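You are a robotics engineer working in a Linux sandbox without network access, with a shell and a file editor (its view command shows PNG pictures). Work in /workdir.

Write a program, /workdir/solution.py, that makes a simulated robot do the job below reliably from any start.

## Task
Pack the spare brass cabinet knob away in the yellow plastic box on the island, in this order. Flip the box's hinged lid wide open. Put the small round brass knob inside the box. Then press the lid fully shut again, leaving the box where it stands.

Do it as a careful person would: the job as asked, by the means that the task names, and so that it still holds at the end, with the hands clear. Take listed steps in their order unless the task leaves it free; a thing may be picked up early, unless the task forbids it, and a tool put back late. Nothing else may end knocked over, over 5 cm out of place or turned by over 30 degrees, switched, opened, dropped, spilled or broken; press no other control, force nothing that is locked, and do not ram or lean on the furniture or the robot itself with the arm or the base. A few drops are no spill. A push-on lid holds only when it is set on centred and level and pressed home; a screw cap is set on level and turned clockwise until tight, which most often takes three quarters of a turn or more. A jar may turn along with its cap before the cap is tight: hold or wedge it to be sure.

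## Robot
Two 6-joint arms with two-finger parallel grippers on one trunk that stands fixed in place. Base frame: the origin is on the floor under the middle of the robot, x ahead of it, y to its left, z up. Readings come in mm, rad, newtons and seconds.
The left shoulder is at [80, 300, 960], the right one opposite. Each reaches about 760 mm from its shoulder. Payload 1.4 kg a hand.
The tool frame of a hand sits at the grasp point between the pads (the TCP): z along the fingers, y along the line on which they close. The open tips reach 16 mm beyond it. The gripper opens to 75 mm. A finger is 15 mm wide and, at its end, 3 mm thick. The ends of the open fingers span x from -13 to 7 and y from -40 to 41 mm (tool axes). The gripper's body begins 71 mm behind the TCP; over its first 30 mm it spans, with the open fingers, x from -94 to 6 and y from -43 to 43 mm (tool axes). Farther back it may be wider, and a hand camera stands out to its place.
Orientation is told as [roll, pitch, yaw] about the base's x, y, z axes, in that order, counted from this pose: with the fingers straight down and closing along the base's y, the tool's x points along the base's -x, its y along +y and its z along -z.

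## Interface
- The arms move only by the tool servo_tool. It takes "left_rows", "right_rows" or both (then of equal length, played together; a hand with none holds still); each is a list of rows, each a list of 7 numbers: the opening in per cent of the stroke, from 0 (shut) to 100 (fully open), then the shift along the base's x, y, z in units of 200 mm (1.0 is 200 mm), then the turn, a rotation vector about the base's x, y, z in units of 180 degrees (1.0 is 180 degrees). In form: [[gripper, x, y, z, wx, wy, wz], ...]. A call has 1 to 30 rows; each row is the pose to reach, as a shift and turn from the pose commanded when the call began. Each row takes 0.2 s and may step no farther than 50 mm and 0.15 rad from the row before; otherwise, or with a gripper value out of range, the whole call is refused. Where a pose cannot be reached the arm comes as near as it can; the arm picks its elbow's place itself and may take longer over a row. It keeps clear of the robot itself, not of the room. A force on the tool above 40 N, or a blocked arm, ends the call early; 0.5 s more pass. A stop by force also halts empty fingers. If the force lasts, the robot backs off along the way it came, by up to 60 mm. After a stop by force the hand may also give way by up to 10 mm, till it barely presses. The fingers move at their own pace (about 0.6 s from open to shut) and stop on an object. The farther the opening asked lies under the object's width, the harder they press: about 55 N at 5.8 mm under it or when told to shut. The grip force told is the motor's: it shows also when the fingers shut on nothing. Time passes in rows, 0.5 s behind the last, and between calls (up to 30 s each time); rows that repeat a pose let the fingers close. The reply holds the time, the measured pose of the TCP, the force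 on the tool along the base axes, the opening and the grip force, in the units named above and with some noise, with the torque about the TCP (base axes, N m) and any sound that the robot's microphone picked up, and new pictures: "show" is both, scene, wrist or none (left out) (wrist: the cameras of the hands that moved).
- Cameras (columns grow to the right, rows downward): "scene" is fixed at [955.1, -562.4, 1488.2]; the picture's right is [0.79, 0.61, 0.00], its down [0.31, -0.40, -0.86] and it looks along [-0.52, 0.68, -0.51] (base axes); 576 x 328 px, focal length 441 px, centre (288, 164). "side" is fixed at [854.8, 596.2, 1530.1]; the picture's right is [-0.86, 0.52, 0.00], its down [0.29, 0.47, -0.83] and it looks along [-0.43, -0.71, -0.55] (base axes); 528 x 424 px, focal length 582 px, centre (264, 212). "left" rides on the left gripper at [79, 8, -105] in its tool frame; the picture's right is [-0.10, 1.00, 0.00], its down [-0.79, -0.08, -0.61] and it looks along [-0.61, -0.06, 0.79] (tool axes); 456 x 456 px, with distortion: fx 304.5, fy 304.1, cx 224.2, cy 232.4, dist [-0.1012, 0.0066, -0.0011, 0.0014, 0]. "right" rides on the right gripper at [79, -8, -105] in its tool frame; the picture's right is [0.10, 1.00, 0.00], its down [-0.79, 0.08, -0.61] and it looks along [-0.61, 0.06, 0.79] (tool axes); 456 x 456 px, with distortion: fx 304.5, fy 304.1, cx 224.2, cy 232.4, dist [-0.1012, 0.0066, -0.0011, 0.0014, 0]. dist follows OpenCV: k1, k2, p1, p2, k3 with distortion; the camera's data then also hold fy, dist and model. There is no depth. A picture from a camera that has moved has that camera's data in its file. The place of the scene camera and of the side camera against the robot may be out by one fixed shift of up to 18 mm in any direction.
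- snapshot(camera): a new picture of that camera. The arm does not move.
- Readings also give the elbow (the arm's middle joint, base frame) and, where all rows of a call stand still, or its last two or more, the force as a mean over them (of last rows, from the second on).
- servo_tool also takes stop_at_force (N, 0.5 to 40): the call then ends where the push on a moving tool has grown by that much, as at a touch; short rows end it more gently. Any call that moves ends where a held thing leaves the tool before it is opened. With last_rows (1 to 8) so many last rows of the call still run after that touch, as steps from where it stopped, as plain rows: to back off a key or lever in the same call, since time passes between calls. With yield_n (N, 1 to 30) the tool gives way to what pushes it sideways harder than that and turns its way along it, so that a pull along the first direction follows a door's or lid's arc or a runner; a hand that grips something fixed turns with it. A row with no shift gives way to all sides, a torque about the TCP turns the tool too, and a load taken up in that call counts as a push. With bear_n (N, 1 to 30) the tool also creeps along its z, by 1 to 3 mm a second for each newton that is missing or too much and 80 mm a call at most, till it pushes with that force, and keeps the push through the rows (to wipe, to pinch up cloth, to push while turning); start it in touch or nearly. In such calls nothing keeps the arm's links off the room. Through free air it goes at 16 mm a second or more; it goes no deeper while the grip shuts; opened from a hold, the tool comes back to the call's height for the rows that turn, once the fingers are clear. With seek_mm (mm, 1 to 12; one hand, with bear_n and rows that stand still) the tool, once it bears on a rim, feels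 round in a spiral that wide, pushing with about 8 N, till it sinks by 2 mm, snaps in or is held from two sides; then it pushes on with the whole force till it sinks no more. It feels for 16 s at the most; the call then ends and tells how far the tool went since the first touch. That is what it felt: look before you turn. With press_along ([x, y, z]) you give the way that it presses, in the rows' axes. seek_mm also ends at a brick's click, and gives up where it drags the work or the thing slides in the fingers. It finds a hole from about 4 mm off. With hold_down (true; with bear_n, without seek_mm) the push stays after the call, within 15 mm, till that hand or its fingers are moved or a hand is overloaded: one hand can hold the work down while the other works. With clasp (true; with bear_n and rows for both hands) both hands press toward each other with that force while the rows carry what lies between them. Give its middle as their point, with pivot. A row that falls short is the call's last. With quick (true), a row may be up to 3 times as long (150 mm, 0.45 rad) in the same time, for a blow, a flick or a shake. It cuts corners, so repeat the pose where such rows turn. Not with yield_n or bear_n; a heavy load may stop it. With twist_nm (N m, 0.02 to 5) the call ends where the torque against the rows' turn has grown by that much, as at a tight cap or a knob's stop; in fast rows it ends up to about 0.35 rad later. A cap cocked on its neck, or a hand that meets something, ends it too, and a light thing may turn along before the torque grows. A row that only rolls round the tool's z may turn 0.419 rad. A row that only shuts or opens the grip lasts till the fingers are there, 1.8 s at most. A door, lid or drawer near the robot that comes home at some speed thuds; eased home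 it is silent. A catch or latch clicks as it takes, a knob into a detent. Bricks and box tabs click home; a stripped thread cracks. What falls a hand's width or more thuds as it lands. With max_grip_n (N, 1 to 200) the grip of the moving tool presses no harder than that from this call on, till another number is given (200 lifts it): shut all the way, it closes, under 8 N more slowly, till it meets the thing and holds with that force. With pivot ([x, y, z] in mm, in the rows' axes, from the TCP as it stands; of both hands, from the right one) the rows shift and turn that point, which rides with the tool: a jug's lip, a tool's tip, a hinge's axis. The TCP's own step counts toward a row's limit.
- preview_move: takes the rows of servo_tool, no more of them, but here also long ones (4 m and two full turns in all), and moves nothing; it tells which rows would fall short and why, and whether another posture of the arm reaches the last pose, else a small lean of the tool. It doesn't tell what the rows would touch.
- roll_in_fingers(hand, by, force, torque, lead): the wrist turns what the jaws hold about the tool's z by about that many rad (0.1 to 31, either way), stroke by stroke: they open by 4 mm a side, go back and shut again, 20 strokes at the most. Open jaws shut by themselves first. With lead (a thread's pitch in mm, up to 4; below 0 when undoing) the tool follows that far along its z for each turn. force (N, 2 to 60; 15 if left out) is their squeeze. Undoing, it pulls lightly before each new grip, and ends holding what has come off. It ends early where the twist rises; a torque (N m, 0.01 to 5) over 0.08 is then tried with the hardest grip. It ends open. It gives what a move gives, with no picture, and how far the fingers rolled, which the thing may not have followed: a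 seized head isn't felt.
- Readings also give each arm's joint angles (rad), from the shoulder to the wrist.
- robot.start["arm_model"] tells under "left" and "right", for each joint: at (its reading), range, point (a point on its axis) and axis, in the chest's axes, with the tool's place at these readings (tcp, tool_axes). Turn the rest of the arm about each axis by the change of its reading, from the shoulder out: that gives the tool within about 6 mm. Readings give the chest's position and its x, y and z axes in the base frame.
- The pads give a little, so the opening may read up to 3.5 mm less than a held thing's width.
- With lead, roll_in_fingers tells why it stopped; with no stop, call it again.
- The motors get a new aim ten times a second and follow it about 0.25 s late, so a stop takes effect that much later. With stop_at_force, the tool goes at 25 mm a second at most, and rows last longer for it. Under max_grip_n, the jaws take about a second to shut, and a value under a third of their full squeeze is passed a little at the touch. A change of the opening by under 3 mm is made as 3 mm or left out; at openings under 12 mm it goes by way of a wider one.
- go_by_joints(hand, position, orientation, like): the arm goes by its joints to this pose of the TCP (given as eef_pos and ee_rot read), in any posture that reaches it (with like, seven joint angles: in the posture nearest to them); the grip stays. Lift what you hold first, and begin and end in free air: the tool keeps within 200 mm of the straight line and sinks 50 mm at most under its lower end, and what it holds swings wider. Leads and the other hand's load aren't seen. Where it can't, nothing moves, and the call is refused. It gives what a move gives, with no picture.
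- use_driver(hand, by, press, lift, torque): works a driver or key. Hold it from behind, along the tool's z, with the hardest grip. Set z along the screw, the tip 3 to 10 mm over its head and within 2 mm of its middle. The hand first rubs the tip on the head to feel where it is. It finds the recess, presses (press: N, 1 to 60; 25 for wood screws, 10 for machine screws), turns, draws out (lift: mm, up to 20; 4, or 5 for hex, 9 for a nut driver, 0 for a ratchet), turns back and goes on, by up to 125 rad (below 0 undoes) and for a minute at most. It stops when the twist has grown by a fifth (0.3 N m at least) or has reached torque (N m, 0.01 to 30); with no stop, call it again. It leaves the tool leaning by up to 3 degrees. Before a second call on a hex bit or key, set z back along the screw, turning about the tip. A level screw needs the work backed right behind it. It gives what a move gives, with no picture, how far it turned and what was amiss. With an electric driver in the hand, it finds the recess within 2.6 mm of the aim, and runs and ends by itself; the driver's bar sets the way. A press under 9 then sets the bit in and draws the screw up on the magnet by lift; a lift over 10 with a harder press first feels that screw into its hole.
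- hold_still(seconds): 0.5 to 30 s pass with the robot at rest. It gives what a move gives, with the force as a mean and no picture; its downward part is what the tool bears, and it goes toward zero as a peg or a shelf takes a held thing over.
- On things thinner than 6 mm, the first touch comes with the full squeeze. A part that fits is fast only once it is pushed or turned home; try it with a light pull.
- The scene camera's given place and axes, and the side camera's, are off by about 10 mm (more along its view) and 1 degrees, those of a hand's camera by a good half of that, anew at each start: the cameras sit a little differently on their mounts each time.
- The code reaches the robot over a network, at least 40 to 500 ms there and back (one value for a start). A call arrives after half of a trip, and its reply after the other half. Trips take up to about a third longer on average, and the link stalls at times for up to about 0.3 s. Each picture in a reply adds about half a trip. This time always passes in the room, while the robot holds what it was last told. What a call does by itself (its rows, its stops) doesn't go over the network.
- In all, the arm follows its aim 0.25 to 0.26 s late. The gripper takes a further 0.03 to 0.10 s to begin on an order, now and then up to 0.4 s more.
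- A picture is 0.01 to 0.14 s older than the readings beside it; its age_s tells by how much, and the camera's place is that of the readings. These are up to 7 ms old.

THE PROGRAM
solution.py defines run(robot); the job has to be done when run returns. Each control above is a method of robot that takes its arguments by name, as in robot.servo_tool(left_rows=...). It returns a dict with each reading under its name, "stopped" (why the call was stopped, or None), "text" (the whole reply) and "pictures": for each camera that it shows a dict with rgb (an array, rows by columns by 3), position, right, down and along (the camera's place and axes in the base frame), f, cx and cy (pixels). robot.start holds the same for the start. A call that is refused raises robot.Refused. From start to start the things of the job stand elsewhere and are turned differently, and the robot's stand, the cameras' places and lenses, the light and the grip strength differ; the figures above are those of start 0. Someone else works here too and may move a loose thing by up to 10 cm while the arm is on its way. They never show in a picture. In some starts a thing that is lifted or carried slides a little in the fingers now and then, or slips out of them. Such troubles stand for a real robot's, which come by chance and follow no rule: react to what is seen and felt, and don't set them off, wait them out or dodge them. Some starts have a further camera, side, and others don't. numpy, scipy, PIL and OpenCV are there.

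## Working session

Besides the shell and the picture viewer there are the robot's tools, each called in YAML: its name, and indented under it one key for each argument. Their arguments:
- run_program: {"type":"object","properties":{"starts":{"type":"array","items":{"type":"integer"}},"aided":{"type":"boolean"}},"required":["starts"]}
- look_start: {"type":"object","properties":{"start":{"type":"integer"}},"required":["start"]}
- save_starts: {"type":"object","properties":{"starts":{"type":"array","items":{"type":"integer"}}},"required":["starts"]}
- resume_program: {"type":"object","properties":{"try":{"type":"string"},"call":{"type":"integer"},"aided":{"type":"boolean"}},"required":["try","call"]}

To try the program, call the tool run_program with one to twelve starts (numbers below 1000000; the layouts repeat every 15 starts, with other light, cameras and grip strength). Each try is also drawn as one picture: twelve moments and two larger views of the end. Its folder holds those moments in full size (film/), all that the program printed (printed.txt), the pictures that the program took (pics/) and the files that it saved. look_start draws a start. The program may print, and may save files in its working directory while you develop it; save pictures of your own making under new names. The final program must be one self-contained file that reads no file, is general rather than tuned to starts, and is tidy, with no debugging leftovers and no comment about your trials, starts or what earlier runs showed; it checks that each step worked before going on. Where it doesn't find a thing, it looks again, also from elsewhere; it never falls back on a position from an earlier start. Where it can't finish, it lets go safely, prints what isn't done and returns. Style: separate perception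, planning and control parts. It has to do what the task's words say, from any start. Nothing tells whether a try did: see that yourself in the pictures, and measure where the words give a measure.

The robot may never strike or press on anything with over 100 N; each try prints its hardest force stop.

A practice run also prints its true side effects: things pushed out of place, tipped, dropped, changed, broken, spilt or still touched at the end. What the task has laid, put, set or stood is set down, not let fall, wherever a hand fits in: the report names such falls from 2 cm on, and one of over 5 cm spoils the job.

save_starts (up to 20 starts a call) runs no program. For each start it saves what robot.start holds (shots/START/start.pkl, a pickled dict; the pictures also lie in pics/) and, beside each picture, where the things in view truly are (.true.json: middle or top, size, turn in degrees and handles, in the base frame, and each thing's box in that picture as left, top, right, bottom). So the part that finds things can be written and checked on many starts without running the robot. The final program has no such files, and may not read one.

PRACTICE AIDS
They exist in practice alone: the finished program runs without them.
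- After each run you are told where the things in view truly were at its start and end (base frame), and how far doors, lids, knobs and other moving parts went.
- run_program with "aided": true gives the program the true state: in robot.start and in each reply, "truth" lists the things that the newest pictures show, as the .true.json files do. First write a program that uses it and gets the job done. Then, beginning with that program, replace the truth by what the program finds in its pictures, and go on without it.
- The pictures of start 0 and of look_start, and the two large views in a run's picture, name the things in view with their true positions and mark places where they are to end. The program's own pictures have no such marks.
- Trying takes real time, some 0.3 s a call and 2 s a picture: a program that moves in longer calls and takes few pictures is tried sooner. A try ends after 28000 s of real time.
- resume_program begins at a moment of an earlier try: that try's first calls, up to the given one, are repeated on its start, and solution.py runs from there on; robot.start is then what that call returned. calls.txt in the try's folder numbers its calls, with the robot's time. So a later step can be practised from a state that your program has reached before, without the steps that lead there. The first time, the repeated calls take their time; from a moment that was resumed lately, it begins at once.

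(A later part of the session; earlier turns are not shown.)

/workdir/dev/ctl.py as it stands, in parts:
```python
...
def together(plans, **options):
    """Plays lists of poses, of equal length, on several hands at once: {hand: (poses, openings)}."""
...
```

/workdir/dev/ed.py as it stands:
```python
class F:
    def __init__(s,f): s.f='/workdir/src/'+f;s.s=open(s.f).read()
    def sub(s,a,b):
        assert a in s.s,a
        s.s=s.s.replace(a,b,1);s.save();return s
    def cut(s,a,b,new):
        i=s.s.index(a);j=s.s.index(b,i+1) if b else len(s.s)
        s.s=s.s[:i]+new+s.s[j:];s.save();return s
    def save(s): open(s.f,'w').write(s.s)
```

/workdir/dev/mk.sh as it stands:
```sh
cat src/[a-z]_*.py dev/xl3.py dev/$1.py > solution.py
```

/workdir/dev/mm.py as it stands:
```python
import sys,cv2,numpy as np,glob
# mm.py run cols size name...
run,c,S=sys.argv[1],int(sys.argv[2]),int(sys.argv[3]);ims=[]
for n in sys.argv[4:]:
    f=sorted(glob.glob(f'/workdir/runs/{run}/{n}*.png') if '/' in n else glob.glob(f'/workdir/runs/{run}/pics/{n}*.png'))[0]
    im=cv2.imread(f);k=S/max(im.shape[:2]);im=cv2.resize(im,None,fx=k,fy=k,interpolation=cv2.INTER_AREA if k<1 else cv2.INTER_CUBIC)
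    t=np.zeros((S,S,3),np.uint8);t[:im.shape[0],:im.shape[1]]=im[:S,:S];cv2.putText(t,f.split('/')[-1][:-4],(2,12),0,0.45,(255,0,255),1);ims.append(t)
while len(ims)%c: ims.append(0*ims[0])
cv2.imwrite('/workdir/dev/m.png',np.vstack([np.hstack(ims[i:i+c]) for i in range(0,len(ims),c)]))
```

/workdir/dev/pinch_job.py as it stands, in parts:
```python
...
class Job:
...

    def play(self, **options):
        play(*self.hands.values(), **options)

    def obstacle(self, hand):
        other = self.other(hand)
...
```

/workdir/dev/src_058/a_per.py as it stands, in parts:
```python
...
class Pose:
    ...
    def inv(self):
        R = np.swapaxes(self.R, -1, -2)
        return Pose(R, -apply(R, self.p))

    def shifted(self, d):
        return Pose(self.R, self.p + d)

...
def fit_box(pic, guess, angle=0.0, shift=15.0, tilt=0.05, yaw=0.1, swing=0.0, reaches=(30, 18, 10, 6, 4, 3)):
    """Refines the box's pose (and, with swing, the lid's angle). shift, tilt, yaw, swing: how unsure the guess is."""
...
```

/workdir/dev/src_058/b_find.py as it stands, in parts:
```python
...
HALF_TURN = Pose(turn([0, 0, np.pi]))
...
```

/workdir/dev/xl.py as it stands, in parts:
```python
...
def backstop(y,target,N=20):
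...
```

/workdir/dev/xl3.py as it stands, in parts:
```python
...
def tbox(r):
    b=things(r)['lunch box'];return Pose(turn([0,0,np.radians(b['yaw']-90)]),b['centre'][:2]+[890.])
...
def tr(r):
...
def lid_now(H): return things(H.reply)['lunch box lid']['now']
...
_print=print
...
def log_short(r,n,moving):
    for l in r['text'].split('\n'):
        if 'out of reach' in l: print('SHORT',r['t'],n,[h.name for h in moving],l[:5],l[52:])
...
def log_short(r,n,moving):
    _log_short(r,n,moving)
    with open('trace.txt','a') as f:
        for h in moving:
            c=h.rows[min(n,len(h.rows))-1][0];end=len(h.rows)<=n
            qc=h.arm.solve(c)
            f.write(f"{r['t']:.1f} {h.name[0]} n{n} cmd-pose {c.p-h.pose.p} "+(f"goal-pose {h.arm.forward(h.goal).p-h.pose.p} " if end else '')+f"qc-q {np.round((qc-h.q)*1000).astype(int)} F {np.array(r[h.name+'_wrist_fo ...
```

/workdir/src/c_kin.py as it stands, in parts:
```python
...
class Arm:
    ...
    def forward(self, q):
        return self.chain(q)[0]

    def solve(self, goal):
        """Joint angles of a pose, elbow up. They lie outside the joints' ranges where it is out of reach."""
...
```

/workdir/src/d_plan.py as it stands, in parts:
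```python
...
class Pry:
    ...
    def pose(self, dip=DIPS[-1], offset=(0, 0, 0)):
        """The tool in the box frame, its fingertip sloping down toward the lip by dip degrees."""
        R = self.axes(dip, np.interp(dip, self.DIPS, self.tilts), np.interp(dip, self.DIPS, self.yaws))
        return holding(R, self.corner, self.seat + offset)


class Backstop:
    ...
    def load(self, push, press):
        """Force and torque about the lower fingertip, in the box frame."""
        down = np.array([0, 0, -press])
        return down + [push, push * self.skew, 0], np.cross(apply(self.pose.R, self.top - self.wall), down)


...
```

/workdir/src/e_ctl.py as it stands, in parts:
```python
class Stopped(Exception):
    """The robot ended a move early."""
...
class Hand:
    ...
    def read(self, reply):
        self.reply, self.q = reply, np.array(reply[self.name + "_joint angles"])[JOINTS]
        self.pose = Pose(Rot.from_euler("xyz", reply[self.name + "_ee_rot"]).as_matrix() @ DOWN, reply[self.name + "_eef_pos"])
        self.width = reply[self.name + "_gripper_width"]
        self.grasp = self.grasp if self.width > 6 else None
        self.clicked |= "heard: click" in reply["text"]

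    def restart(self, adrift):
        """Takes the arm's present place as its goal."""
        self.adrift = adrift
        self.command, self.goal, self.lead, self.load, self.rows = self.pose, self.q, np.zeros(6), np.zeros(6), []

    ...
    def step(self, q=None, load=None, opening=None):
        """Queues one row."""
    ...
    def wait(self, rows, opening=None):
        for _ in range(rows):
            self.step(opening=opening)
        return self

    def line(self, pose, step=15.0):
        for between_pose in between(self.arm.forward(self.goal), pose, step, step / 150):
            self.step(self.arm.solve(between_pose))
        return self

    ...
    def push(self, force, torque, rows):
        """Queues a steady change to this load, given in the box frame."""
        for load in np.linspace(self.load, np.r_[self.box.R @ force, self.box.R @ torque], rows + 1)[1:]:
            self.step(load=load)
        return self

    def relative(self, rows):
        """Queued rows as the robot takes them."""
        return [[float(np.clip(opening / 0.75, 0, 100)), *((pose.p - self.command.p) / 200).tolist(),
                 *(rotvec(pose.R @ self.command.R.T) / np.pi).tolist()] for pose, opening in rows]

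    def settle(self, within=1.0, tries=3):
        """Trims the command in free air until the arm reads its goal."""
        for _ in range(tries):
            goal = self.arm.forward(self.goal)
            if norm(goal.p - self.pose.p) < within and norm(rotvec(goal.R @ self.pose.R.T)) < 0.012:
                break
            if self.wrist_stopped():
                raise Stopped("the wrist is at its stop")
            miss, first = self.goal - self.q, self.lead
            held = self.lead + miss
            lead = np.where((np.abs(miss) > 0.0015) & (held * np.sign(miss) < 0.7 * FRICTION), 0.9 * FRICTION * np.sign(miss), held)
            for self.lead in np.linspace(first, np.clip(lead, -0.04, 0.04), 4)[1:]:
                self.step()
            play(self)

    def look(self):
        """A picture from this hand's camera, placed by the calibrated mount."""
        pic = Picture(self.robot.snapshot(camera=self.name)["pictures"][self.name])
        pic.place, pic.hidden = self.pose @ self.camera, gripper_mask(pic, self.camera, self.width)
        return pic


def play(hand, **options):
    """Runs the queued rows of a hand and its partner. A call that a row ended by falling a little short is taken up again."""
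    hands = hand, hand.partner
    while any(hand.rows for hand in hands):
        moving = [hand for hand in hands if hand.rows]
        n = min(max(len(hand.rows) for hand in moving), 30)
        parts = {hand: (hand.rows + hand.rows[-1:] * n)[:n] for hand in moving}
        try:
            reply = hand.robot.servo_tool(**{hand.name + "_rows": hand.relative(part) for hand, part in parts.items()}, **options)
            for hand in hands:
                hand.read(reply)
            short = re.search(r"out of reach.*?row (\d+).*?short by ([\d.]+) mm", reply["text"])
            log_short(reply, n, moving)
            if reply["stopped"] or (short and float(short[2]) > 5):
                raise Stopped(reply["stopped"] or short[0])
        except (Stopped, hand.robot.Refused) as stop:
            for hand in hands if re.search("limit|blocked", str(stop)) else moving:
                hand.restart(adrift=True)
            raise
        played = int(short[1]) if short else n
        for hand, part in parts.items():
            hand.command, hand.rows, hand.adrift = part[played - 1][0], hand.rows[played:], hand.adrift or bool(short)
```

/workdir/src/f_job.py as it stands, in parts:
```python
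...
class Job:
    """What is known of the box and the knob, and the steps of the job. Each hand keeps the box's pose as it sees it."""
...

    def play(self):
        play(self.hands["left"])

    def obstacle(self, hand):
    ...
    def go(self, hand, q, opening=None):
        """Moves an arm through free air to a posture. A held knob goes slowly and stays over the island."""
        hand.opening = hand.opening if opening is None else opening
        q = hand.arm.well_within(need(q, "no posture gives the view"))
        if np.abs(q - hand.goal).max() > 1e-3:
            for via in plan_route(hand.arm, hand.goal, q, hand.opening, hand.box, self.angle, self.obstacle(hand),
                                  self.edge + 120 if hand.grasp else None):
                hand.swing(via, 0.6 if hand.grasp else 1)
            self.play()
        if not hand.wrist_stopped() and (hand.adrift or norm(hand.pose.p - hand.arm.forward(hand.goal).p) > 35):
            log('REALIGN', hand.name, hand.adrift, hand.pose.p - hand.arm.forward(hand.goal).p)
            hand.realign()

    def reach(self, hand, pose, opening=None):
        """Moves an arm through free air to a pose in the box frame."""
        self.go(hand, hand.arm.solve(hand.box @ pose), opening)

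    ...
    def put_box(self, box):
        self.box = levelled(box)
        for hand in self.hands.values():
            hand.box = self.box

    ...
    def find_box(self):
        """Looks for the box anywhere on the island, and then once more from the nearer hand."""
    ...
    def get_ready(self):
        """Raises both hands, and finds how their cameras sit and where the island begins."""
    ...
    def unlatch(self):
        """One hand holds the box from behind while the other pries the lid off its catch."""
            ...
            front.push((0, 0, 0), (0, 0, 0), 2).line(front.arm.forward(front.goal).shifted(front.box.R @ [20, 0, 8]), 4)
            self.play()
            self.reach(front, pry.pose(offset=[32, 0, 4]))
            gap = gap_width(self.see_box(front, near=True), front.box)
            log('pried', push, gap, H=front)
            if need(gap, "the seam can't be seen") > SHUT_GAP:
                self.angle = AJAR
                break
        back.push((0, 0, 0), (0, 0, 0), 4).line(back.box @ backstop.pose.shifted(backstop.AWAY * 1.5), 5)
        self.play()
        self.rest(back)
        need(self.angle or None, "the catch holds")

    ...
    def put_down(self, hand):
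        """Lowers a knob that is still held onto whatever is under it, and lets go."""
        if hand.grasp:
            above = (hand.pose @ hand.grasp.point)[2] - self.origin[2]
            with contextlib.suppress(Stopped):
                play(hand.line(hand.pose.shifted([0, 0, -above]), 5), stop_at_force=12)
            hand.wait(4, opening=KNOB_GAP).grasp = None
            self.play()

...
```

```bash
cd /workdir && ls runs/059_start18/pics/*.png | xargs -n1 basename | head -32 | tr '\n' ' '; echo; ls runs/059_start27/pics/*.png | xargs -n1 basename | head -18 | tr '\n' ' '; echo; grep -v "miss\|pinned" runs/059_start23/log.txt | tail -32 | cut -c1-130;  grep -v "miss\|pinned" runs/059_start32/log.txt | sed -n 13,45p | cut -c1-130
```

```text
000_left.png 000_right.png 000_scene.png 000_side.png 002_left.png 003_right.png 004_scene.png 006_left.png 009_scene.png 011_right.png 015_left.png 023_right.png 030_scene.png 032_left.png 035_left.png 039_right.png 045_left.png 050_left.png 058_left.png 064_left.png 071_left.png 078_left.png 083_left.png 090_left.png 097_left.png 102_left.png 109_scene.png 111_left.png 113_left.png 117_right.png 126_left.png 132_left.png 
000_left.png 000_right.png 000_scene.png 000_side.png 002_left.png 003_right.png 004_scene.png 006_right.png 009_scene.png 011_right.png 014_right.png 024_left.png 029_left.png 036_left.png 044_left.png 051_left.png 057_left.png 064_left.png 
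box [  0.7 -16.1] -1.41 0.8 113 0.0 1.83
  closer [ 561.8 -215.   887.2] [ 560.6 -225.1  877.6]
pack right r 3.07 room 0.41 spare 39 clear 110 low 71 tilt 29 z [-0
  at knob [-1.6  0.6 17.8]  |box 3,-6,1 2d lid 105.0
  at knob [-1.1  1.5  1. ]  |box 3,-6,1 2d lid 105.0
  grip 16.3  |box 3,-6,1 2d lid 105.0
place r 2.18 room 0.38 spare 45 clear 32 low 71 tilt 29 z [ 0.
  fit r 0.46 62 [-1.6 13.3  5.8] [ 0.4 -0.9 -0.9] 105.0
  down 16.3  |box 3,-6,1 2d lid 105.0
  inside 0.27 [-0.1  5.2  3.3] [2.8 3.1 4.5]
== pack_knob 191.5
plan_closing left r 2.04 room 0.53 spare 195 clear 22 low 88 tilt 70 z [
  tipped  |box 3,-6,1 2d lid 2.6
plan_pressing right r 1.27 room 0.37 spare 37 clear 15 low 106 tilt 33 z [
lid 105.0 None  |box 3,-6,1 2d lid 2.6
shut_lid: the lid has stayed open
  failed  |box 3,-6,1 2d lid 2.6
box [-21.1 -10.6] 1.15 0.97 86 0.17 0.05
box [  4.1 -18.3] -2.29 0.69 109 0.0 0.05
plan_pressing right r 1.37 room 0.30 spare 40 clear 15 low 112 tilt 30 z [
lid 0.0 None  |box 3,-6,1 2d lid 2.6
  press 12 [0.6 1.7 0.7]  |box 3,-6,1 2d lid 2.6
shut_lid: stopped in row 10 (right hand): the force on the tool passed its limit at 40 N (the readings are from after the stop); t
  failed  |box 3,-7,1 2d lid -0.0 heard: click
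REALIGN right True [-6.5 -3.2 -2.9]
REALIGN left True [-0.9 -0.  -1.1]
box [-20.5  -6.2] 0.41 0.9 80 0.17 0.05
box [  6.9 -16.2] -3.6 0.8 122 0.0 0.05
plan_opening right r 1.90 room 0.31 spare 38 clear 38 low 48 tilt 66 z [-
lid 0.0 0.43  |box 3,-7,0 2d lid -0.0
== shut_lid 273.6
Done: the knob is in the box and the lid is latched.
  lifted  |box -2,-2,1 -1d lid 9.6
  swung  |box -2,-2,1 -1d lid 105.0
lid 105.22 0.09  |box -2,-2,1 -1d lid 105.0
== open_lid 92.4
  closer [ 581.6 -244.9  879.5] [ 586.3 -245.8  876.4]
pack right r 3.05 room 0.48 spare 36 clear 161 low 65 tilt 32 z [ 0
  at knob [-1.3 -3.8 18.7]  |box -2,-2,1 -1d lid 105.0
  at knob [-0.7 -1.   1.8]  |box -2,-2,1 -1d lid 105.0
  grip 16.2  |box -2,-2,1 -1d lid 105.0
pack_knob: stopped in row 5 (right hand): the held thing left the tool; the commanded pose is now the measured one
  failed  |box -2,-2,1 -1d lid 105.0
REALIGN right True [-1.   0.9  0.7]
box [-10.5   6.8] -0.21 0.92 158 0.39 1.83
box [ 10.9 -12.9] 0.93 0.99 102 -0.19 1.83
  peaks [(0.62, array([388., 132., 890.])), (0.47, array([398.,  34., 890.]))]
  closer [388. 132. 890.] [719.4  75.4 889.3]
relay -inf -inf None
pack_knob: no arm reaches the knob while the lid is open
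  failed  |box -2,-2,1 -1d lid 105.0
box [-10.5   6.2] -0.23 0.92 159 0.39 1.83
box [  9.5 -13.6] 0.68 0.98 99 -0.19 1.83
  peaks [(0.6, array([386., 130., 890.])), (0.51, array([392.,  88., 890.]))]
  closer [386. 130. 890.] None
pack left r 3.10 room 0.60 spare 139 clear 21 low 78 tilt 26 z [-0
pack_knob: the arm doesn't reach the knob
  failed  |box -2,-2,1 -1d lid 105.0
box [-10.7   5.9] -0.27 0.94 162 0.39 1.83
box [ 10.6 -13.1] 0.8 0.94 97 -0.19 1.83
  closer [ 552.6 -152.9  885.3] None
pack right r 3.07 room 0.42 spare 35 clear 38 low 71 tilt 29 z [ 0.
  at knob [-2.3 -1.6 20. ]  |box -2,-2,1 -1d lid 105.0
  at knob [-3.3 -2.9 -1.1]  |box -2,-2,1 -1d lid 105.0
  at knob [-0.2  0.8  0.5]  |box -2,-2,1 -1d lid 105.0xargs: basename: terminated by signal 13
xargs: basename: terminated by signal 13
```

```bash
cd /workdir && python dev/mm.py 059_start18 4 400 045 050 058 064 && cp dev/m.png dev/m1.png && python dev/mm.py 059_start27 4 400 014 024 029 036 && cp dev/m.png dev/m2.png; ls runs/059_start23/pics/*.png | xargs -n1 basename | tail -9 | tr '\n' ' '; ls runs/059_start32/pics/*.png | xargs -n1 basename | sed -n 26,44p | tr '\n' ' '; grep " l n" runs/059_start18/trace.txt | sed -n 8,26p | cut -c1-170
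```

```text
121_right.png 125_left.png 132_right.png 136_scene.png 138_right.png 140_right.png 152_scene.png 154_right.png 156_right.png 087_side.png 089_left.png 092_scene.png 094_left.png 098_scene.png 099_side.png 101_left.png 104_scene.png 106_left.png 109_left.png 111_left.png 114_scene.png 115_side.png 117_left.png 121_right.png 123_right.png 125_right.png 128_right.png 132_right.png 35.7 l n12 cmd-pose [ -6.    4.5 -40.3] goal-pose [0.5 0.4 2.5] qc-q [ 13  42  23 -30 126 -33] F [-0.2  1.1  9. ] q [-0.18, 0.68, 1.44, 1.04, 0.43, -0.02]  |box 0,-2,1 1d
43.9 l n11 cmd-pose [ 0.5  2.6 -3.5] goal-pose [-0.3 -0.3 -0.9] qc-q [-3 10 -9  6 12 -5] F [-7.1 -5.4 -1.1] q [-0.27, 0.71, 1.25, 1.38, 0.44, -0.22]  |box 0,-2,1 1d lid -
50.3 l n15 cmd-pose [-0.8  0.2  1.1] goal-pose [0.1 0.6 1. ] qc-q [-1 -6  1  0  2  5] F [-0.9  1.2 -0.8] q [-0.19, -0.03, 1.65, 1.26, 1.58, 0.01]  |box 0,-2,1 1d lid -0.0
57.9 l n8 cmd-pose [-2.6 -1.3  2.8] goal-pose [ 0.2  0.3 -2.3] qc-q [ 7 -6 -6  7 -1 -1] F [ 0.7 -0.4 -1.3] q [0.32, -0.2, 1.51, 1.4, 1.56, -0.0]  |box 0,-2,1 1d lid -0.0
62.2 l n10 cmd-pose [ 3.4  1.9 -1.2] goal-pose [-1.1  0.  -0.6] qc-q [ -4  18 -17   4  -6 -11] F [-3.9 -3.1 -1.4] q [-0.21, 0.41, 1.37, 1.24, 0.82, -0.27]  |box 0,-2,1 1d
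66.8 l n10 cmd-pose [-2.7  0.1 -0.4] goal-pose [ 2.   1.3 -0.2] qc-q [ -1 -10  12  -2   6   6] F [3.6 0.7 2. ] q [-0.19, -0.03, 1.64, 1.28, 1.58, 0.01]  |box 0,-2,1 1d li
83.3 l n17 cmd-pose [ 2.6  1.2 -0. ] goal-pose [ 0.6 -0.5 -0.6] qc-q [-3  7 -3 -6 -8 12] F [-3.8 -2.  -1.8] q [-0.33, 0.34, 1.43, 1.39, 0.66, 0.81]  |box 0,-1,1 1d lid -0
86.8 l n8 cmd-pose [ 1.6 -0.9 -4.2] goal-pose [ 1.6  0.2 -1.4] qc-q [ 4 14 -9  0  5 -1] F [-7.  -1.3 -0.7] q [-0.16, 0.8, 1.03, 1.43, 0.68, 0.29]  |box 0,-1,1 1d lid -0.0
88.3 l n3 cmd-pose [-0.6 -2.   4.5] goal-pose [0.4 0.6 2.2] qc-q [  2 -16  11  -9  -8   3] F [-0.3 -0.6  0.2] q [-0.14, 0.79, 1.08, 1.37, 0.68, 0.32]  |box 0,-1,1 1d lid 
89.8 l n3 cmd-pose [-0.2  0.4  6.2] goal-pose [-0.2 -0.6  1.7] qc-q [ -3 -11  -1   6  -8   1] F [ 3.8  1.6 -0.2] q [-0.14, 0.78, 1.1, 1.36, 0.68, 0.32]  |box 0,-1,1 1d li
91.9 l n2 cmd-pose [ 0.9 -1.2  5.2] goal-pose [-1.6 -0.2  0.2] qc-q [ 4 -9 -8 -1  5  3] F [-5.9 -0.7 -2.5] q [-0.12, 0.78, 1.07, 1.36, 0.69, 0.33]  |box 0,-1,1 1d lid -0.
93.5 l n3 cmd-pose [-0.6 -2.3 -0.8] goal-pose [2.3 0.4 3.4] qc-q [ 3 10 -7  9 -6  0] F [-5.4 -2.  -0.6] q [-0.12, 0.78, 1.09, 1.36, 0.68, 0.34]  |box 0,-1,1 1d lid -0.0
95.0 l n3 cmd-pose [-0.2 -1.1  1.1] goal-pose [-0.4  0.5  1.7] qc-q [ 2  5 -9 10 -4 -4] F [-3.8 -1.7  0.2] q [-0.12, 0.78, 1.08, 1.36, 0.68, 0.33]  |box 0,-1,1 1d lid -0.
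96.5 l n3 cmd-pose [-0.3 -0.2  6.2] goal-pose [ 0.4 -0.1  1.2] qc-q [  1 -12  -8   7   4  -5] F [ 4.2  1.6 -0.6] q [-0.12, 0.78, 1.08, 1.37, 0.69, 0.33]  |box 0,-1,1 1d l
98.3 l n5 cmd-pose [ -3.1 -11.9   9.2] goal-pose [1.5 1.6 1.5] qc-q [ 19 -11   6   7 -37  14] F [-2.5  2.9 -1.4] q [-0.11, 0.78, 1.09, 1.36, 0.68, 0.34]  |box 0,-1,1 0d l
105.9 l n29 cmd-pose [ -6.2 -10.    9.5] goal-pose [ 2.1 -0.3  3.2] qc-q [  8  -8   0   9 -57  16] F [ 3.1  2.4 -0.5] q [-0.1, 0.25, 1.86, 0.56, 0.62, -0.06]  |box 0,-1,1
108.3 l n8 cmd-pose [0.8 0.7 0.1] goal-pose [-0.7 -0.7  0.2] qc-q [ -4  13 -15  15 -11 -12] F [-6.2 -4.8 -2.7] q [-0.16, 0.27, 1.78, 0.67, 0.6, -0.13]  |box 0,-1,1 0d lid
111.5 l n11 cmd-pose [ 0.9  2.2 -3.2] goal-pose [ 0.3 -0.8 -0.5] qc-q [-3  8  0 -3  6 11] F [-10.2  -5.   -2.6] q [-0.18, 0.86, 0.93, 1.42, 0.69, 0.23]  |box 0,-1,1 0d li
113.8 l n2 cmd-pose [-1.2 -2.5  6.3] goal-pose [2.1 1.  2.5] qc-q [  4 -14   4   4  -7   2] F [10.3  4.1  1.1] q [-0.15, 0.83, 0.99, 1.42, 0.68, 0.28]  |box 0,-1,1 0d lid
```

```bash
cd /workdir && python dev/mm.py 059_start23 4 400 132 138 && cp dev/m.png dev/m3.png && python dev/mm.py 059_start32 4 400 098 101 && python - <<'EOF'
import cv2,numpy as np
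a,b,c,d=[cv2.imread(f'/workdir/dev/{n}.png') for n in ('m1','m2','m3','m')]
cv2.imwrite('/workdir/dev/m.png',np.vstack([a,b,np.hstack([c[:,:800],d[:,:800]])]))
EOF
```

```text
(no output)
```

View /workdir/dev/m.png

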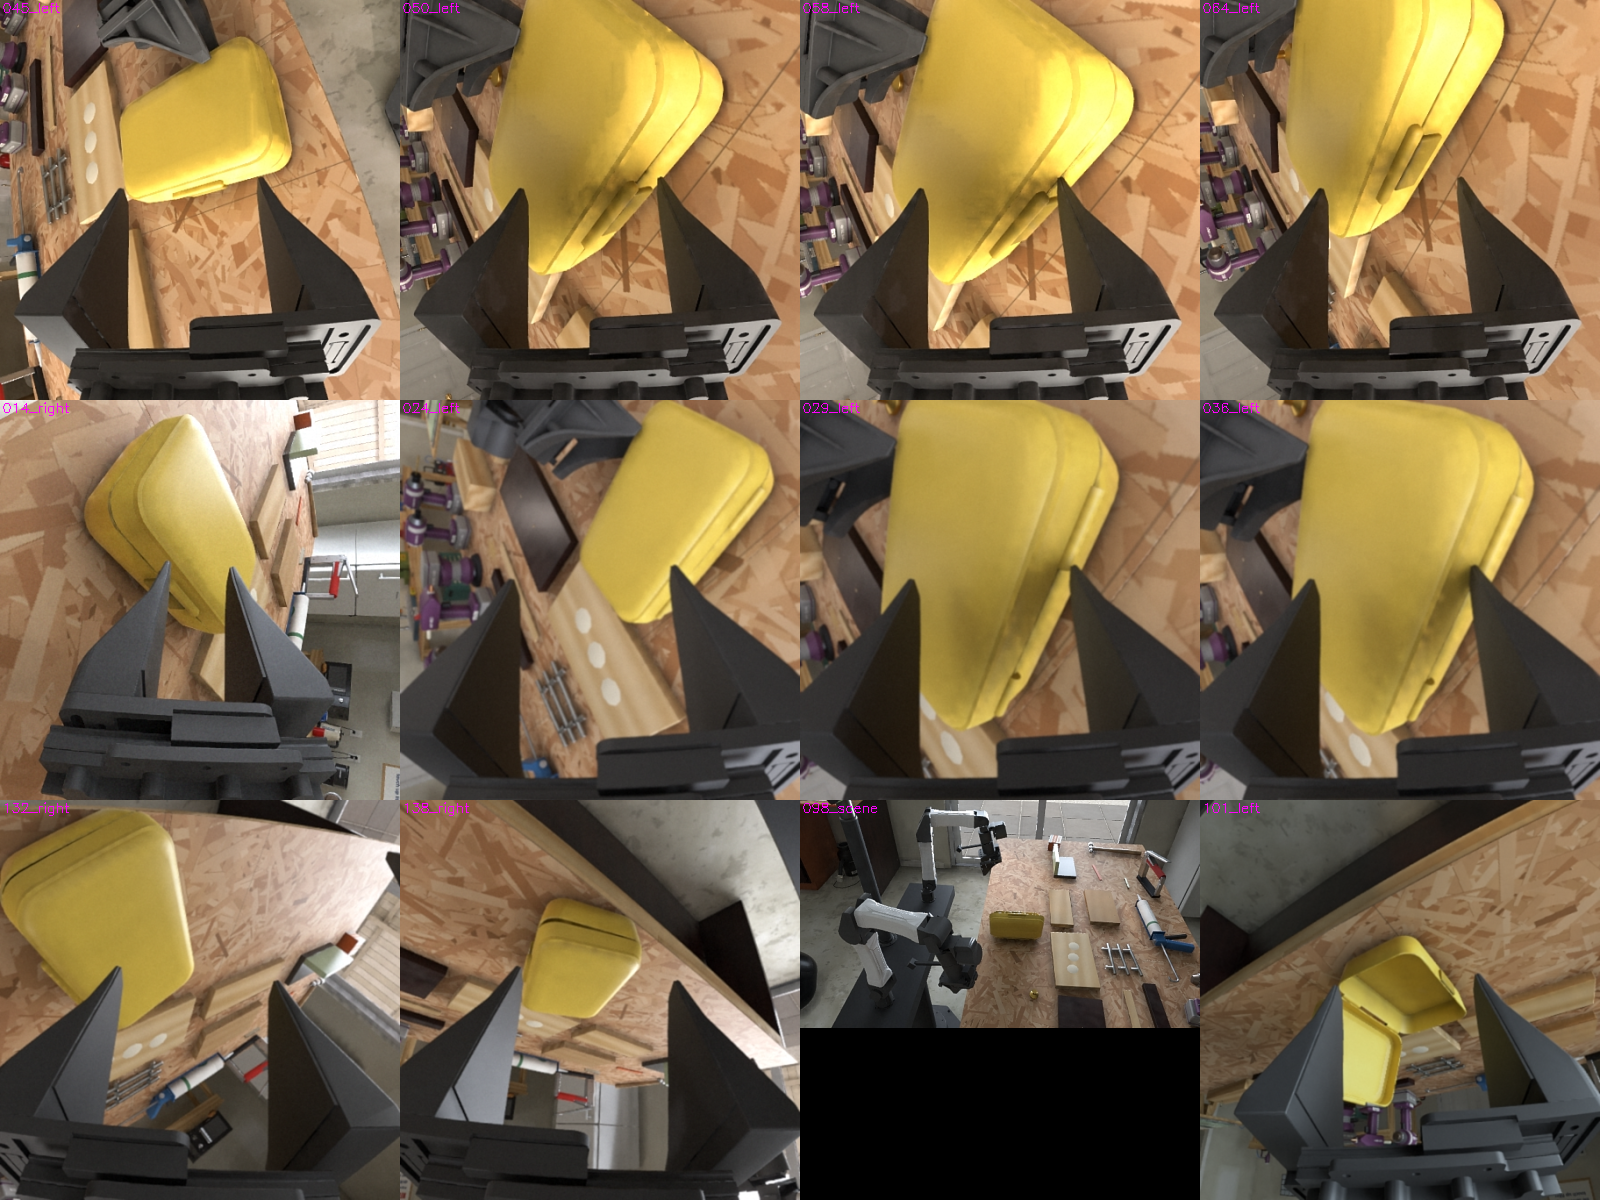

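```bash
cd /workdir && python - <<'EOF'
exec(open('/workdir/dev/ed.py').read())
c=F('e_ctl.py')
c.cut('def play(',None,'''def play(hands, **options):
    """Runs the queued rows of both hands together. A call that a row ended by falling a little short is taken up again."""
    robot = hands[0].robot
    while any(hand.rows for hand in hands):
        moving = [hand for hand in hands if hand.rows]
        n = min(max(len(hand.rows) for hand in moving), 30)
        parts = {hand: (hand.rows + hand.rows[-1:] * n)[:n] for hand in moving}
        try:
            reply = robot.servo_tool(**{hand.name + "_rows": hand.relative(part) for hand, part in parts.items()}, **options)
            for hand in hands:
                hand.read(reply)
            short = re.search(r"out of reach.*?row (\\d+).*?short by ([\\d.]+) mm", reply["text"])
            log_short(reply, n, moving)
            if reply["stopped"] or (short and float(short[2]) > 5):
                raise Stopped(reply["stopped"] or short[0])
        except (Stopped, robot.Refused):
            for hand in hands:
                hand.restart(adrift=True)
            raise
        played = int(short[1]) if short else n
        for hand, part in parts.items():
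            hand.command, hand.rows, hand.adrift = part[played - 1][0], hand.rows[played:], hand.adrift or bool(short)
''')
c.sub('            play(self)\n','            self.play()\n')
c.sub('    def settle(self','''    def play(self, **options):
        play((self, self.partner), **options)

    def settle(self''')
j=F('f_job.py')
j.sub('''    def play(self):
        play(self.hands["left"])
''','''    def play(self):
        play(list(self.hands.values()))
''')
j.sub('play(hand.line(hand.pose.shifted([0, 0, -above]), 5), stop_at_force=12)','hand.line(hand.pose.shifted([0, 0, -above]), 5).play(stop_at_force=12)')
j.sub('''        back.push((0, 0, 0), (0, 0, 0), 4).line(''','''        back.opening += 6
        back.push((0, 0, 0), (0, 0, 0), 4).line(''')
EOF
cat > dev/e3.py <<'EOF'
def true_corner(h,pry):
    fit=fit_box(h.look(),h.box,tilt=0.02,yaw=0.04)
    return fit and (fit.pose.inv()@h.pose@pry.corner-pry.seat)*[1,pry.side,1]
def twist_pry(self, front, back, pry, backstop, push):
    first = front.box.inv() @ front.arm.forward(front.goal) @ pry.corner - pry.seat
    _print('tilts',pry.tilts,'yaws',pry.yaws,'first',first)
    front.push(push * np.array([-1, -backstop.skew, -0.2]), (0, 0, 0), 6)
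    back.push(*backstop.load(push - 2, 10), 6)
    self.play();_print('loaded',true_corner(front,pry),front.width,tr(front.reply))
    for k,dip in enumerate(np.linspace(pry.DIPS[-1], pry.DIPS[0], 15)[1:]):
        front.step(front.arm.solve(front.box @ pry.pose(dip, first - [0, 0, np.interp(dip, [-10, 10], [4, 0])])))
        if k%2:
            self.play();R=front.box.R.T@front.pose.R
            _print('dip %.0f'%dip,'read %.0f'%np.degrees(np.arcsin(R[2,0])),true_corner(front,pry),(front.box.inv()@front.pose@pry.corner-pry.seat)*[1,pry.side,1],front.width,front.box.R.T@front.reply[front.name+'_wrist_force'],tr(front.reply))
    front.wait(2).push([-3, 0, 0], (0, 0, 0), 7)
    back.push(*backstop.load(1.5, 8), 7)
    self.play()
    raise SystemExit
Job.twist_pry=twist_pry
def run(robot):
    job=Job(robot);job.get_ready();job.find_box()
    if job.box.R[:,0]@tbox(job.hands['left'].reply).R[:,0]<0: job.put_box(job.box@HALF_TURN)
    try: job.unlatch()
    except SystemExit: pass
EOF
sh dev/mk.sh e3
```

```text
(no output)
```

run_program:
  starts: [18,3]
  aided: true

```text
start 18: the program ran to its end; ended at 73 s after 45 calls; force stops 0; side effects: lunch box is still touched; lunch box lid is still touched; picture: runs/060_start18/film.png
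truly, at the start (base frame, mm): lunch box lid middle [493.0, 148.0, 957.0], turned to -0.0 degrees (shut 0.0, open 105.0); brass cabinet knob middle [545.0, -100.0, 903.0], turned 18.0 degrees; lunch box middle [493.0, 145.0, 911.0], turned 173.0 degrees; shelf edge with loose banding middle [710.0, 350.0, 899.0], turned 90.0 degrees; undrilled drawer front middle [740.0, -320.0, 899.0], turned 88.0 degrees
truly, at the end (base frame, mm): lunch box lid middle [494.0, 150.0, 957.0], turned to -0.0 degrees (shut 0.0, open 105.0); brass cabinet knob middle [545.0, -100.0, 903.0], turned 18.0 degrees; lunch box middle [493.0, 147.0, 912.0], turned 171.0 degrees; shelf edge with loose banding middle [710.0, 350.0, 899.0], turned 90.0 degrees; patched filler panel middle [740.0, 30.0, 899.0], turned 92.0 degrees
truly, parts that move: lunch box lid turns from 0 (shut) to 105 (open) degrees: -0 at the start, -0 to -0 on the way, -0 at the end
tilts [49.  49.  49.  49.  49.  55.  59.5] yaws [ 9.   9.   9.  13.5 19.5 24.  27. ] first [-0.   0.   2.5]
loaded [-0.4 -0.1  4.1] 75.0  |box 0,3,1 -1d lid -0.0
dip 13 read 14 [-0.4  0.5  3.1] [-6.   1.5  4.7] 75.0 [13.3  5.2 -1.4]  |box 0,3,1 -2d lid -0.0
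dip 5 read 7 [-0.2  1.1  1.5] [-6.6  2.2  3. ] 75.0 [19.  -5.6  3. ]  |box 0,3,1 -2d lid -0.0
dip -2 read -1 [-0.1  1.2 -0.1] [-5.7  2.6  1.1] 75.0 [18.7 -7.8  3.4]  |box 0,3,1 -2d lid -0.0
dip -10 read -8 [-0.   1.7 -0.5] [-5.7  2.8 -0.2] 75.0 [16.2 -4.3  3.8]  |box 0,3,1 -2d lid -0.0
dip -17 read -16 [-0.4  2.7 -1.9] [-6.1  3.3 -2.3] 75.0 [15.4 -4.4  2.6]  |box 0,2,1 -2d lid 0.0
dip -25 read -23 [-0.1  2.7 -1.5] [-5.7  2.5 -3. ] 75.0 [16.2 -6.4  3.5]  |box 0,2,1 -2d lid 0.0
dip -32 read -31 [ 0.2  3.8 -0.8] [-5.6  3.1 -3.7] 75.0 [13.  -1.6  2.2]  |box 0,2,1 -2d lid 0.0

start 3: the program ran to its end; ended at 75 s after 53 calls; force stops 0; side effects: lunch box is still touched; lunch box lid is still touched; picture: runs/060_start3/film.png
truly, at the start (base frame, mm): lunch box lid middle [493.0, 148.0, 957.0], turned to -0.0 degrees (shut 0.0, open 105.0); brass cabinet knob middle [545.0, -100.0, 903.0], turned 18.0 degrees; lunch box middle [493.0, 145.0, 911.0], turned 173.0 degrees; shelf edge with loose banding middle [710.0, 350.0, 899.0], turned 90.0 degrees; undrilled drawer front middle [740.0, -320.0, 899.0], turned 88.0 degrees
truly, at the end (base frame, mm): lunch box lid middle [494.0, 150.0, 957.0], turned to -0.0 degrees (shut 0.0, open 105.0); brass cabinet knob middle [545.0, -100.0, 903.0], turned 18.0 degrees; lunch box middle [494.0, 147.0, 912.0], turned 173.0 degrees; patched filler panel middle [740.0, 30.0, 899.0], turned 92.0 degrees; shelf edge with loose banding middle [710.0, 350.0, 899.0], turned 90.0 degrees; cabinet bar pull middle [880.0, 50.0, 896.0], turned 90.0 degrees
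truly, parts that move: lunch box lid turns from 0 (shut) to 105 (open) degrees: -0 at the start, -0 to 0.1 on the way, -0 at the end
tilts [49.  49.  49.  49.  49.  55.  56.5] yaws [ 9.   9.   9.  12.  18.  22.5 27. ] first [-0.  -0.1  3.4]
loaded [-0.9  0.9  4.6] 75.0  |box 1,2,1 0d lid -0.0
dip 13 read 13 [-1.1  1.8  4.9] [-4.8  2.3  6.1] 75.0 [12.6  7.3  0.7]  |box 1,2,1 0d lid -0.0
dip 5 read 7 [-0.8  2.7  3.5] [-4.5  3.   4.3] 75.0 [17.2  0.1  2. ]  |box 1,2,1 -1d lid -0.0
dip -2 read -0 [0.2 2.5 1.7] [-3.6  3.3  2.2] 75.0 [18.2 -4.5  4.5]  |box 1,2,1 -1d lid -0.0
dip -10 read -8 [-0.8  3.7 -1.6] [-4.3  4.5 -1.3] 75.0 [18.5 -6.6  3.9]  |box 1,2,1 -1d lid 0.1
dip -17 read -16 [-0.4  3.4 -1.7] [-3.7  3.9 -2.4] 75.0 [15.5 -6.4  4.2]  |box 1,2,1 -1d lid 0.0
dip -25 read -24 [-0.2  3.5 -1.5] [-3.7  3.1 -3.1] 75.0 [15.8 -6.   4.1]  |box 1,2,1 -1d lid 0.0
dip -32 read -31 [ 0.   4.1 -1.1] [-3.6  2.8 -3.5] 75.0 [17.8 -5.1  2.8]  |box 1,2,1 -1d lid -0.0
```

```bash
cd /workdir && cat > dev/e3.py <<'EOF'
def true_corner(h,pry):
    fit=fit_box(h.look(),h.box,tilt=0.02,yaw=0.04)
    if not fit: return None
    T=fit.pose.inv()@h.pose
    return '%.1f,%.1f y%.0f'%(*((T@pry.corner-pry.seat)*[1,pry.side,1])[1:],np.degrees(np.arcsin(-T.R[0,0])))
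def twist_pry(self, front, back, pry, backstop, push):
    first = front.box.inv() @ front.arm.forward(front.goal) @ pry.corner - pry.seat
    o=f'{front.name[0]}{pry.side} '+true_corner(front,pry)
    front.push(push * np.array([-1, -backstop.skew, -0.2]), (0, 0, 0), 6)
    back.push(*backstop.load(push - 2, 10), 6)
    for k,dip in enumerate(np.linspace(pry.DIPS[-1], pry.DIPS[0], 15)[1:]):
        front.step(front.arm.solve(front.box @ pry.pose(dip, first - [0, 0, np.interp(dip, [-10, 10], [4, 0])])))
        if k in (3,6,8,10,13):
            self.play();o+=' |%.0f: %s L%.1f'%(dip,true_corner(front,pry),lid_now(front))
    front.wait(2).push([-3, 0, 0], (0, 0, 0), 7)
    back.push(*backstop.load(1.5, 8), 7)
    self.play();_print(o,'end',lid_now(front))
    raise SystemExit
Job.twist_pry=twist_pry
def run(robot):
    job=Job(robot);job.get_ready();job.find_box()
    if job.box.R[:,0]@tbox(job.hands['left'].reply).R[:,0]<0: job.put_box(job.box@HALF_TURN)
    try: job.unlatch()
    except SystemExit: pass
EOF
sh dev/mk.sh e3
```

```text
(no output)
```

run_program:
  starts: [19,27,23,21,20,26,28]
  aided: true

```text
start 19: the program ran to its end; ended at 84 s after 54 calls; force stops 0; side effects: lunch box is still touched; lunch box lid is still touched; picture: runs/061_start19/film.png
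truly, at the start (base frame, mm): lunch box lid middle [440.0, -27.0, 957.0], turned to -0.0 degrees (shut 0.0, open 105.0); brass cabinet knob middle [570.0, -206.0, 903.0], turned 2.0 degrees; lunch box middle [440.0, -30.0, 911.0], turned 170.0 degrees; shelf edge with loose banding middle [710.0, 350.0, 899.0], turned 90.0 degrees; undrilled drawer front middle [740.0, -320.0, 899.0], turned 88.0 degrees
truly, at the end (base frame, mm): lunch box lid middle [439.0, -30.0, 957.0], turned to -0.0 degrees (shut 0.0, open 105.0); brass cabinet knob middle [570.0, -206.0, 903.0], turned 2.0 degrees; lunch box middle [438.0, -33.0, 912.0], turned 167.0 degrees; patched filler panel middle [740.0, 30.0, 899.0], turned 92.0 degrees; undrilled drawer front middle [740.0, -320.0, 899.0], turned 88.0 degrees
truly, parts that move: lunch box lid turns from 0 (shut) to 105 (open) degrees: -0 at the start, -0 to 0.1 on the way, -0 at the end
l1 0.9,1.2 y14 |5: 1.3,-0.4 y14 L-0.0 |-6: 1.1,-2.6 y15 L0.1 |-13: 1.6,-4.8 y13 L-0.0 |-21: 1.9,-4.6 y12 L-0.0 |-32: 2.0,-4.0 y10 L-0.0 end -0.0

start 27: the program ran to its end; ended at 78 s after 47 calls; force stops 0; side effects: lunch box is still touched; lunch box lid is still touched; picture: runs/061_start27/film.png
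truly, at the start (base frame, mm): lunch box lid middle [519.0, -78.0, 957.0], turned to -0.0 degrees (shut 0.0, open 105.0); brass cabinet knob middle [451.0, -317.0, 903.0], turned 156.0 degrees; lunch box middle [519.0, -75.0, 911.0], turned 9.0 degrees; shelf edge with loose banding middle [710.0, 300.0, 899.0], turned 90.0 degrees; undrilled drawer front middle [740.0, -370.0, 899.0], turned 88.0 degrees
truly, at the end (base frame, mm): lunch box lid middle [521.0, -79.0, 957.0], turned to -0.0 degrees (shut 0.0, open 105.0); brass cabinet knob middle [451.0, -317.0, 903.0], turned 156.0 degrees; lunch box middle [520.0, -76.0, 912.0], turned 10.0 degrees; patched filler panel middle [740.0, -20.0, 899.0], turned 92.0 degrees; undrilled drawer front middle [740.0, -370.0, 899.0], turned 88.0 degrees; shelf edge with loose banding middle [710.0, 300.0, 899.0], turned 90.0 degrees; cabinet bar pull middle [880.0, 0.0, 896.0], turned 90.0 degrees
truly, parts that move: lunch box lid turns from 0 (shut) to 105 (open) degrees: -0 at the start, -0 to -0 on the way, -0 at the end
r-1 1.1,4.0 y24 |5: 2.4,3.9 y14 L-0.0 |-6: 3.7,2.9 y9 L-0.0 |-13: 2.7,1.1 y9 L-0.0 |-21: 1.8,-2.0 y9 L0.0 |-32: 1.8,-1.1 y9 L-0.0 end -0.0

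start 23: the program ran to its end; ended at 71 s after 45 calls; force stops 0; side effects: lunch box is still touched; lunch box lid is still touched; picture: runs/061_start23/film.png
truly, at the start (base frame, mm): lunch box lid middle [455.0, -11.0, 957.0], turned to -0.0 degrees (shut 0.0, open 105.0); brass cabinet knob middle [513.0, -233.0, 903.0], turned 25.0 degrees; lunch box middle [454.0, -8.0, 911.0], turned 21.0 degrees; shelf edge with loose banding middle [710.0, 350.0, 899.0], turned 90.0 degrees; undrilled drawer front middle [740.0, -320.0, 899.0], turned 88.0 degrees
truly, at the end (base frame, mm): lunch box lid middle [454.0, -12.0, 957.0], turned to -0.0 degrees (shut 0.0, open 105.0); brass cabinet knob middle [513.0, -233.0, 903.0], turned 25.0 degrees; lunch box middle [453.0, -9.0, 912.0], turned 20.0 degrees; patched filler panel middle [740.0, 30.0, 899.0], turned 92.0 degrees; undrilled drawer front middle [740.0, -320.0, 899.0], turned 88.0 degrees
truly, parts that move: lunch box lid turns from 0 (shut) to 105 (open) degrees: -0 at the start, -0 to 0.2 on the way, -0 at the end
r-1 0.1,4.6 y24 |5: 0.2,0.5 y14 L-0.0 |-6: 0.4,-3.3 y12 L0.2 |-13: 0.9,-9.1 y9 L-0.0 |-21: 1.2,-9.5 y9 L-0.0 |-32: 1.5,-9.7 y8 L-0.0 end -0.0

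start 21: the program ran to its end; ended at 89 s after 50 calls; force stops 0; side effects: lunch box is still touched; lunch box lid is still touched; picture: runs/061_start21/film.png
truly, at the start (base frame, mm): lunch box lid middle [514.0, 68.0, 957.0], turned to -0.0 degrees (shut 0.0, open 105.0); brass cabinet knob middle [486.0, -128.0, 903.0], turned 54.0 degrees; lunch box middle [515.0, 65.0, 911.0], turned -163.0 degrees; shelf edge with loose banding middle [710.0, 300.0, 899.0], turned 90.0 degrees; undrilled drawer front middle [740.0, -370.0, 899.0], turned 88.0 degrees
truly, at the end (base frame, mm): lunch box lid middle [511.0, 69.0, 964.0], turned to 5.7 degrees (shut 0.0, open 105.0); brass cabinet knob middle [486.0, -128.0, 903.0], turned 54.0 degrees; lunch box middle [511.0, 69.0, 912.0], turned -166.0 degrees; patched filler panel middle [740.0, -20.0, 899.0], turned 92.0 degrees; shelf edge with loose banding middle [710.0, 300.0, 899.0], turned 90.0 degrees; cabinet bar pull middle [880.0, 0.0, 896.0], turned 90.0 degrees; undrilled drawer front middle [740.0, -370.0, 899.0], turned 88.0 degrees
truly, parts that move: lunch box lid turns from 0 (shut) to 105 (open) degrees: -0 at the start, -0 to 5.7 on the way, 5.7 at the end
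l1 0.3,2.0 y11 |5: 2.0,-0.9 y12 L-0.0 |-6: 1.4,-3.2 y12 L0.9 |-13: 1.2,-3.3 y13 L5.1 |-21: -1.3,-8.7 y12 L4.3 |-32: -3.9,-6.2 y11 L5.6 end 5.7

start 20: the program crashed; ended at 72 s after 43 calls; force stops 0; side effects: lunch box lid is still touched; picture: runs/061_start20/film.png
truly, at the start (base frame, mm): lunch box lid middle [535.0, 6.0, 957.0], turned to -0.0 degrees (shut 0.0, open 105.0); brass cabinet knob middle [534.0, -195.0, 903.0], turned -131.0 degrees; lunch box middle [536.0, 8.0, 911.0], turned -32.0 degrees
truly, at the end (base frame, mm): lunch box lid middle [528.0, 3.0, 964.0], turned to 5.9 degrees (shut 0.0, open 105.0); brass cabinet knob middle [534.0, -195.0, 903.0], turned -131.0 degrees; lunch box middle [528.0, 3.0, 912.0], turned -30.0 degrees; patched filler panel middle [790.0, 30.0, 899.0], turned 92.0 degrees; shelf edge with loose banding middle [760.0, 350.0, 899.0], turned 90.0 degrees; cabinet bar pull middle [930.0, 50.0, 896.0], turned 90.0 degrees
truly, parts that move: lunch box lid turns from 0 (shut) to 105 (open) degrees: -0 at the start, -0 to 5.9 on the way, 5.9 at the end
Traceback (most recent call last):
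  File "solution.py", line 1836, in run
    try: job.unlatch()
         ~~~~~~~~~~~^^
  File "solution.py", line 1513, in unlatch
    self.twist_pry(front, back, pry, backstop, push)
    ~~~~~~~~~~~~~~^^^^^^^^^^^^^^^^^^^^^^^^^^^^^^^^^^
  File "solution.py", line 1830, in twist_pry
    self.play();_print(o,'end',lid_now(front))
    ~~~~~~~~~^^
  File "solution.py", line 1249, in play
    play(list(self.hands.values()))
    ~~~~^^^^^^^^^^^^^^^^^^^^^^^^^^^
  File "solution.py", line 1209, in play
    raise Stopped(reply["stopped"] or short[0])
<run_path>.Stopped: stopped in row 9 (left hand): the held thing left the tool; the commanded pose is now the measured one

start 26: the program ran to its end; ended at 84 s after 43 calls; force stops 0; side effects: lunch box is still touched; lunch box lid is still touched; picture: runs/061_start26/film.png
truly, at the start (base frame, mm): lunch box lid middle [517.0, -65.0, 957.0], turned to -0.0 degrees (shut 0.0, open 105.0); brass cabinet knob middle [567.0, -279.0, 903.0], turned -124.0 degrees; lunch box middle [516.0, -68.0, 911.0], turned 165.0 degrees; shelf edge with loose banding middle [710.0, 350.0, 899.0], turned 90.0 degrees; undrilled drawer front middle [740.0, -320.0, 899.0], turned 88.0 degrees
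truly, at the end (base frame, mm): lunch box lid middle [517.0, -66.0, 957.0], turned to -0.0 degrees (shut 0.0, open 105.0); brass cabinet knob middle [567.0, -279.0, 903.0], turned -124.0 degrees; lunch box middle [516.0, -68.0, 912.0], turned 166.0 degrees; patched filler panel middle [740.0, 30.0, 899.0], turned 92.0 degrees; undrilled drawer front middle [740.0, -320.0, 899.0], turned 88.0 degrees; cabinet bar pull middle [880.0, 50.0, 896.0], turned 90.0 degrees; shelf edge with loose banding middle [710.0, 350.0, 899.0], turned 90.0 degrees
truly, parts that move: lunch box lid turns from 0 (shut) to 105 (open) degrees: -0 at the start, -0 to -0 on the way, -0 at the end
l1 1.1,3.7 y23 |5: 2.4,2.5 y16 L-0.0 |-6: 2.6,-0.3 y11 L-0.0 |-13: 4.2,-1.6 y9 L0.0 |-21: 3.9,-1.5 y9 L0.0 |-32: 3.1,-0.8 y9 L0.0 end -0.0

start 28: the program crashed; ended at 51 s after 28 calls; force stops 0; side effects: lunch box is still touched; lunch box lid is still touched; picture: runs/061_start28/film.png
truly, at the start (base frame, mm): lunch box lid middle [589.0, 83.0, 957.0], turned to -0.0 degrees (shut 0.0, open 105.0); brass cabinet knob middle [652.0, -89.0, 903.0], turned -84.0 degrees; lunch box middle [591.0, 82.0, 911.0], turned -117.0 degrees; shelf edge with loose banding middle [810.0, 350.0, 899.0], turned 90.0 degrees; undrilled drawer front middle [840.0, -320.0, 899.0], turned 88.0 degrees
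truly, at the end (base frame, mm): lunch box lid middle [587.0, 85.0, 957.0], turned to -0.0 degrees (shut 0.0, open 105.0); brass cabinet knob middle [652.0, -89.0, 903.0], turned -84.0 degrees; lunch box middle [589.0, 84.0, 912.0], turned -117.0 degrees; patched filler panel middle [840.0, 30.0, 899.0], turned 92.0 degrees; cabinet bar pull middle [980.0, 50.0, 896.0], turned 90.0 degrees; shelf edge with loose banding middle [810.0, 350.0, 899.0], turned 90.0 degrees; undrilled drawer front middle [840.0, -320.0, 899.0], turned 88.0 degrees; cabinet bar pull middle [1025.0, 50.0, 896.0], turned 93.0 degrees
truly, parts that move: lunch box lid turns from 0 (shut) to 105 (open) degrees: -0 at the start, -0 to -0 on the way, -0 at the end
Traceback (most recent call last):
  File "solution.py", line 1836, in run
    try: job.unlatch()
         ~~~~~~~~~~~^^
  File "solution.py", line 1513, in unlatch
    self.twist_pry(front, back, pry, backstop, push)
    ~~~~~~~~~~~~~~^^^^^^^^^^^^^^^^^^^^^^^^^^^^^^^^^^
  File "solution.py", line 1827, in twist_pry
    self.play();o+=' |%.0f: %s L%.1f'%(dip,true_corner(front,pry),lid_now(front))
    ~~~~~~~~~^^
  File "solution.py", line 1249, in play
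    play(list(self.hands.values()))
    ~~~~^^^^^^^^^^^^^^^^^^^^^^^^^^^
  File "solution.py", line 1209, in play
    raise Stopped(reply["stopped"] or short[0])
<run_path>.Stopped: stopped in row 10 (right hand): the arm was blocked (hand on something outside); the commanded pose is now the measured one
```

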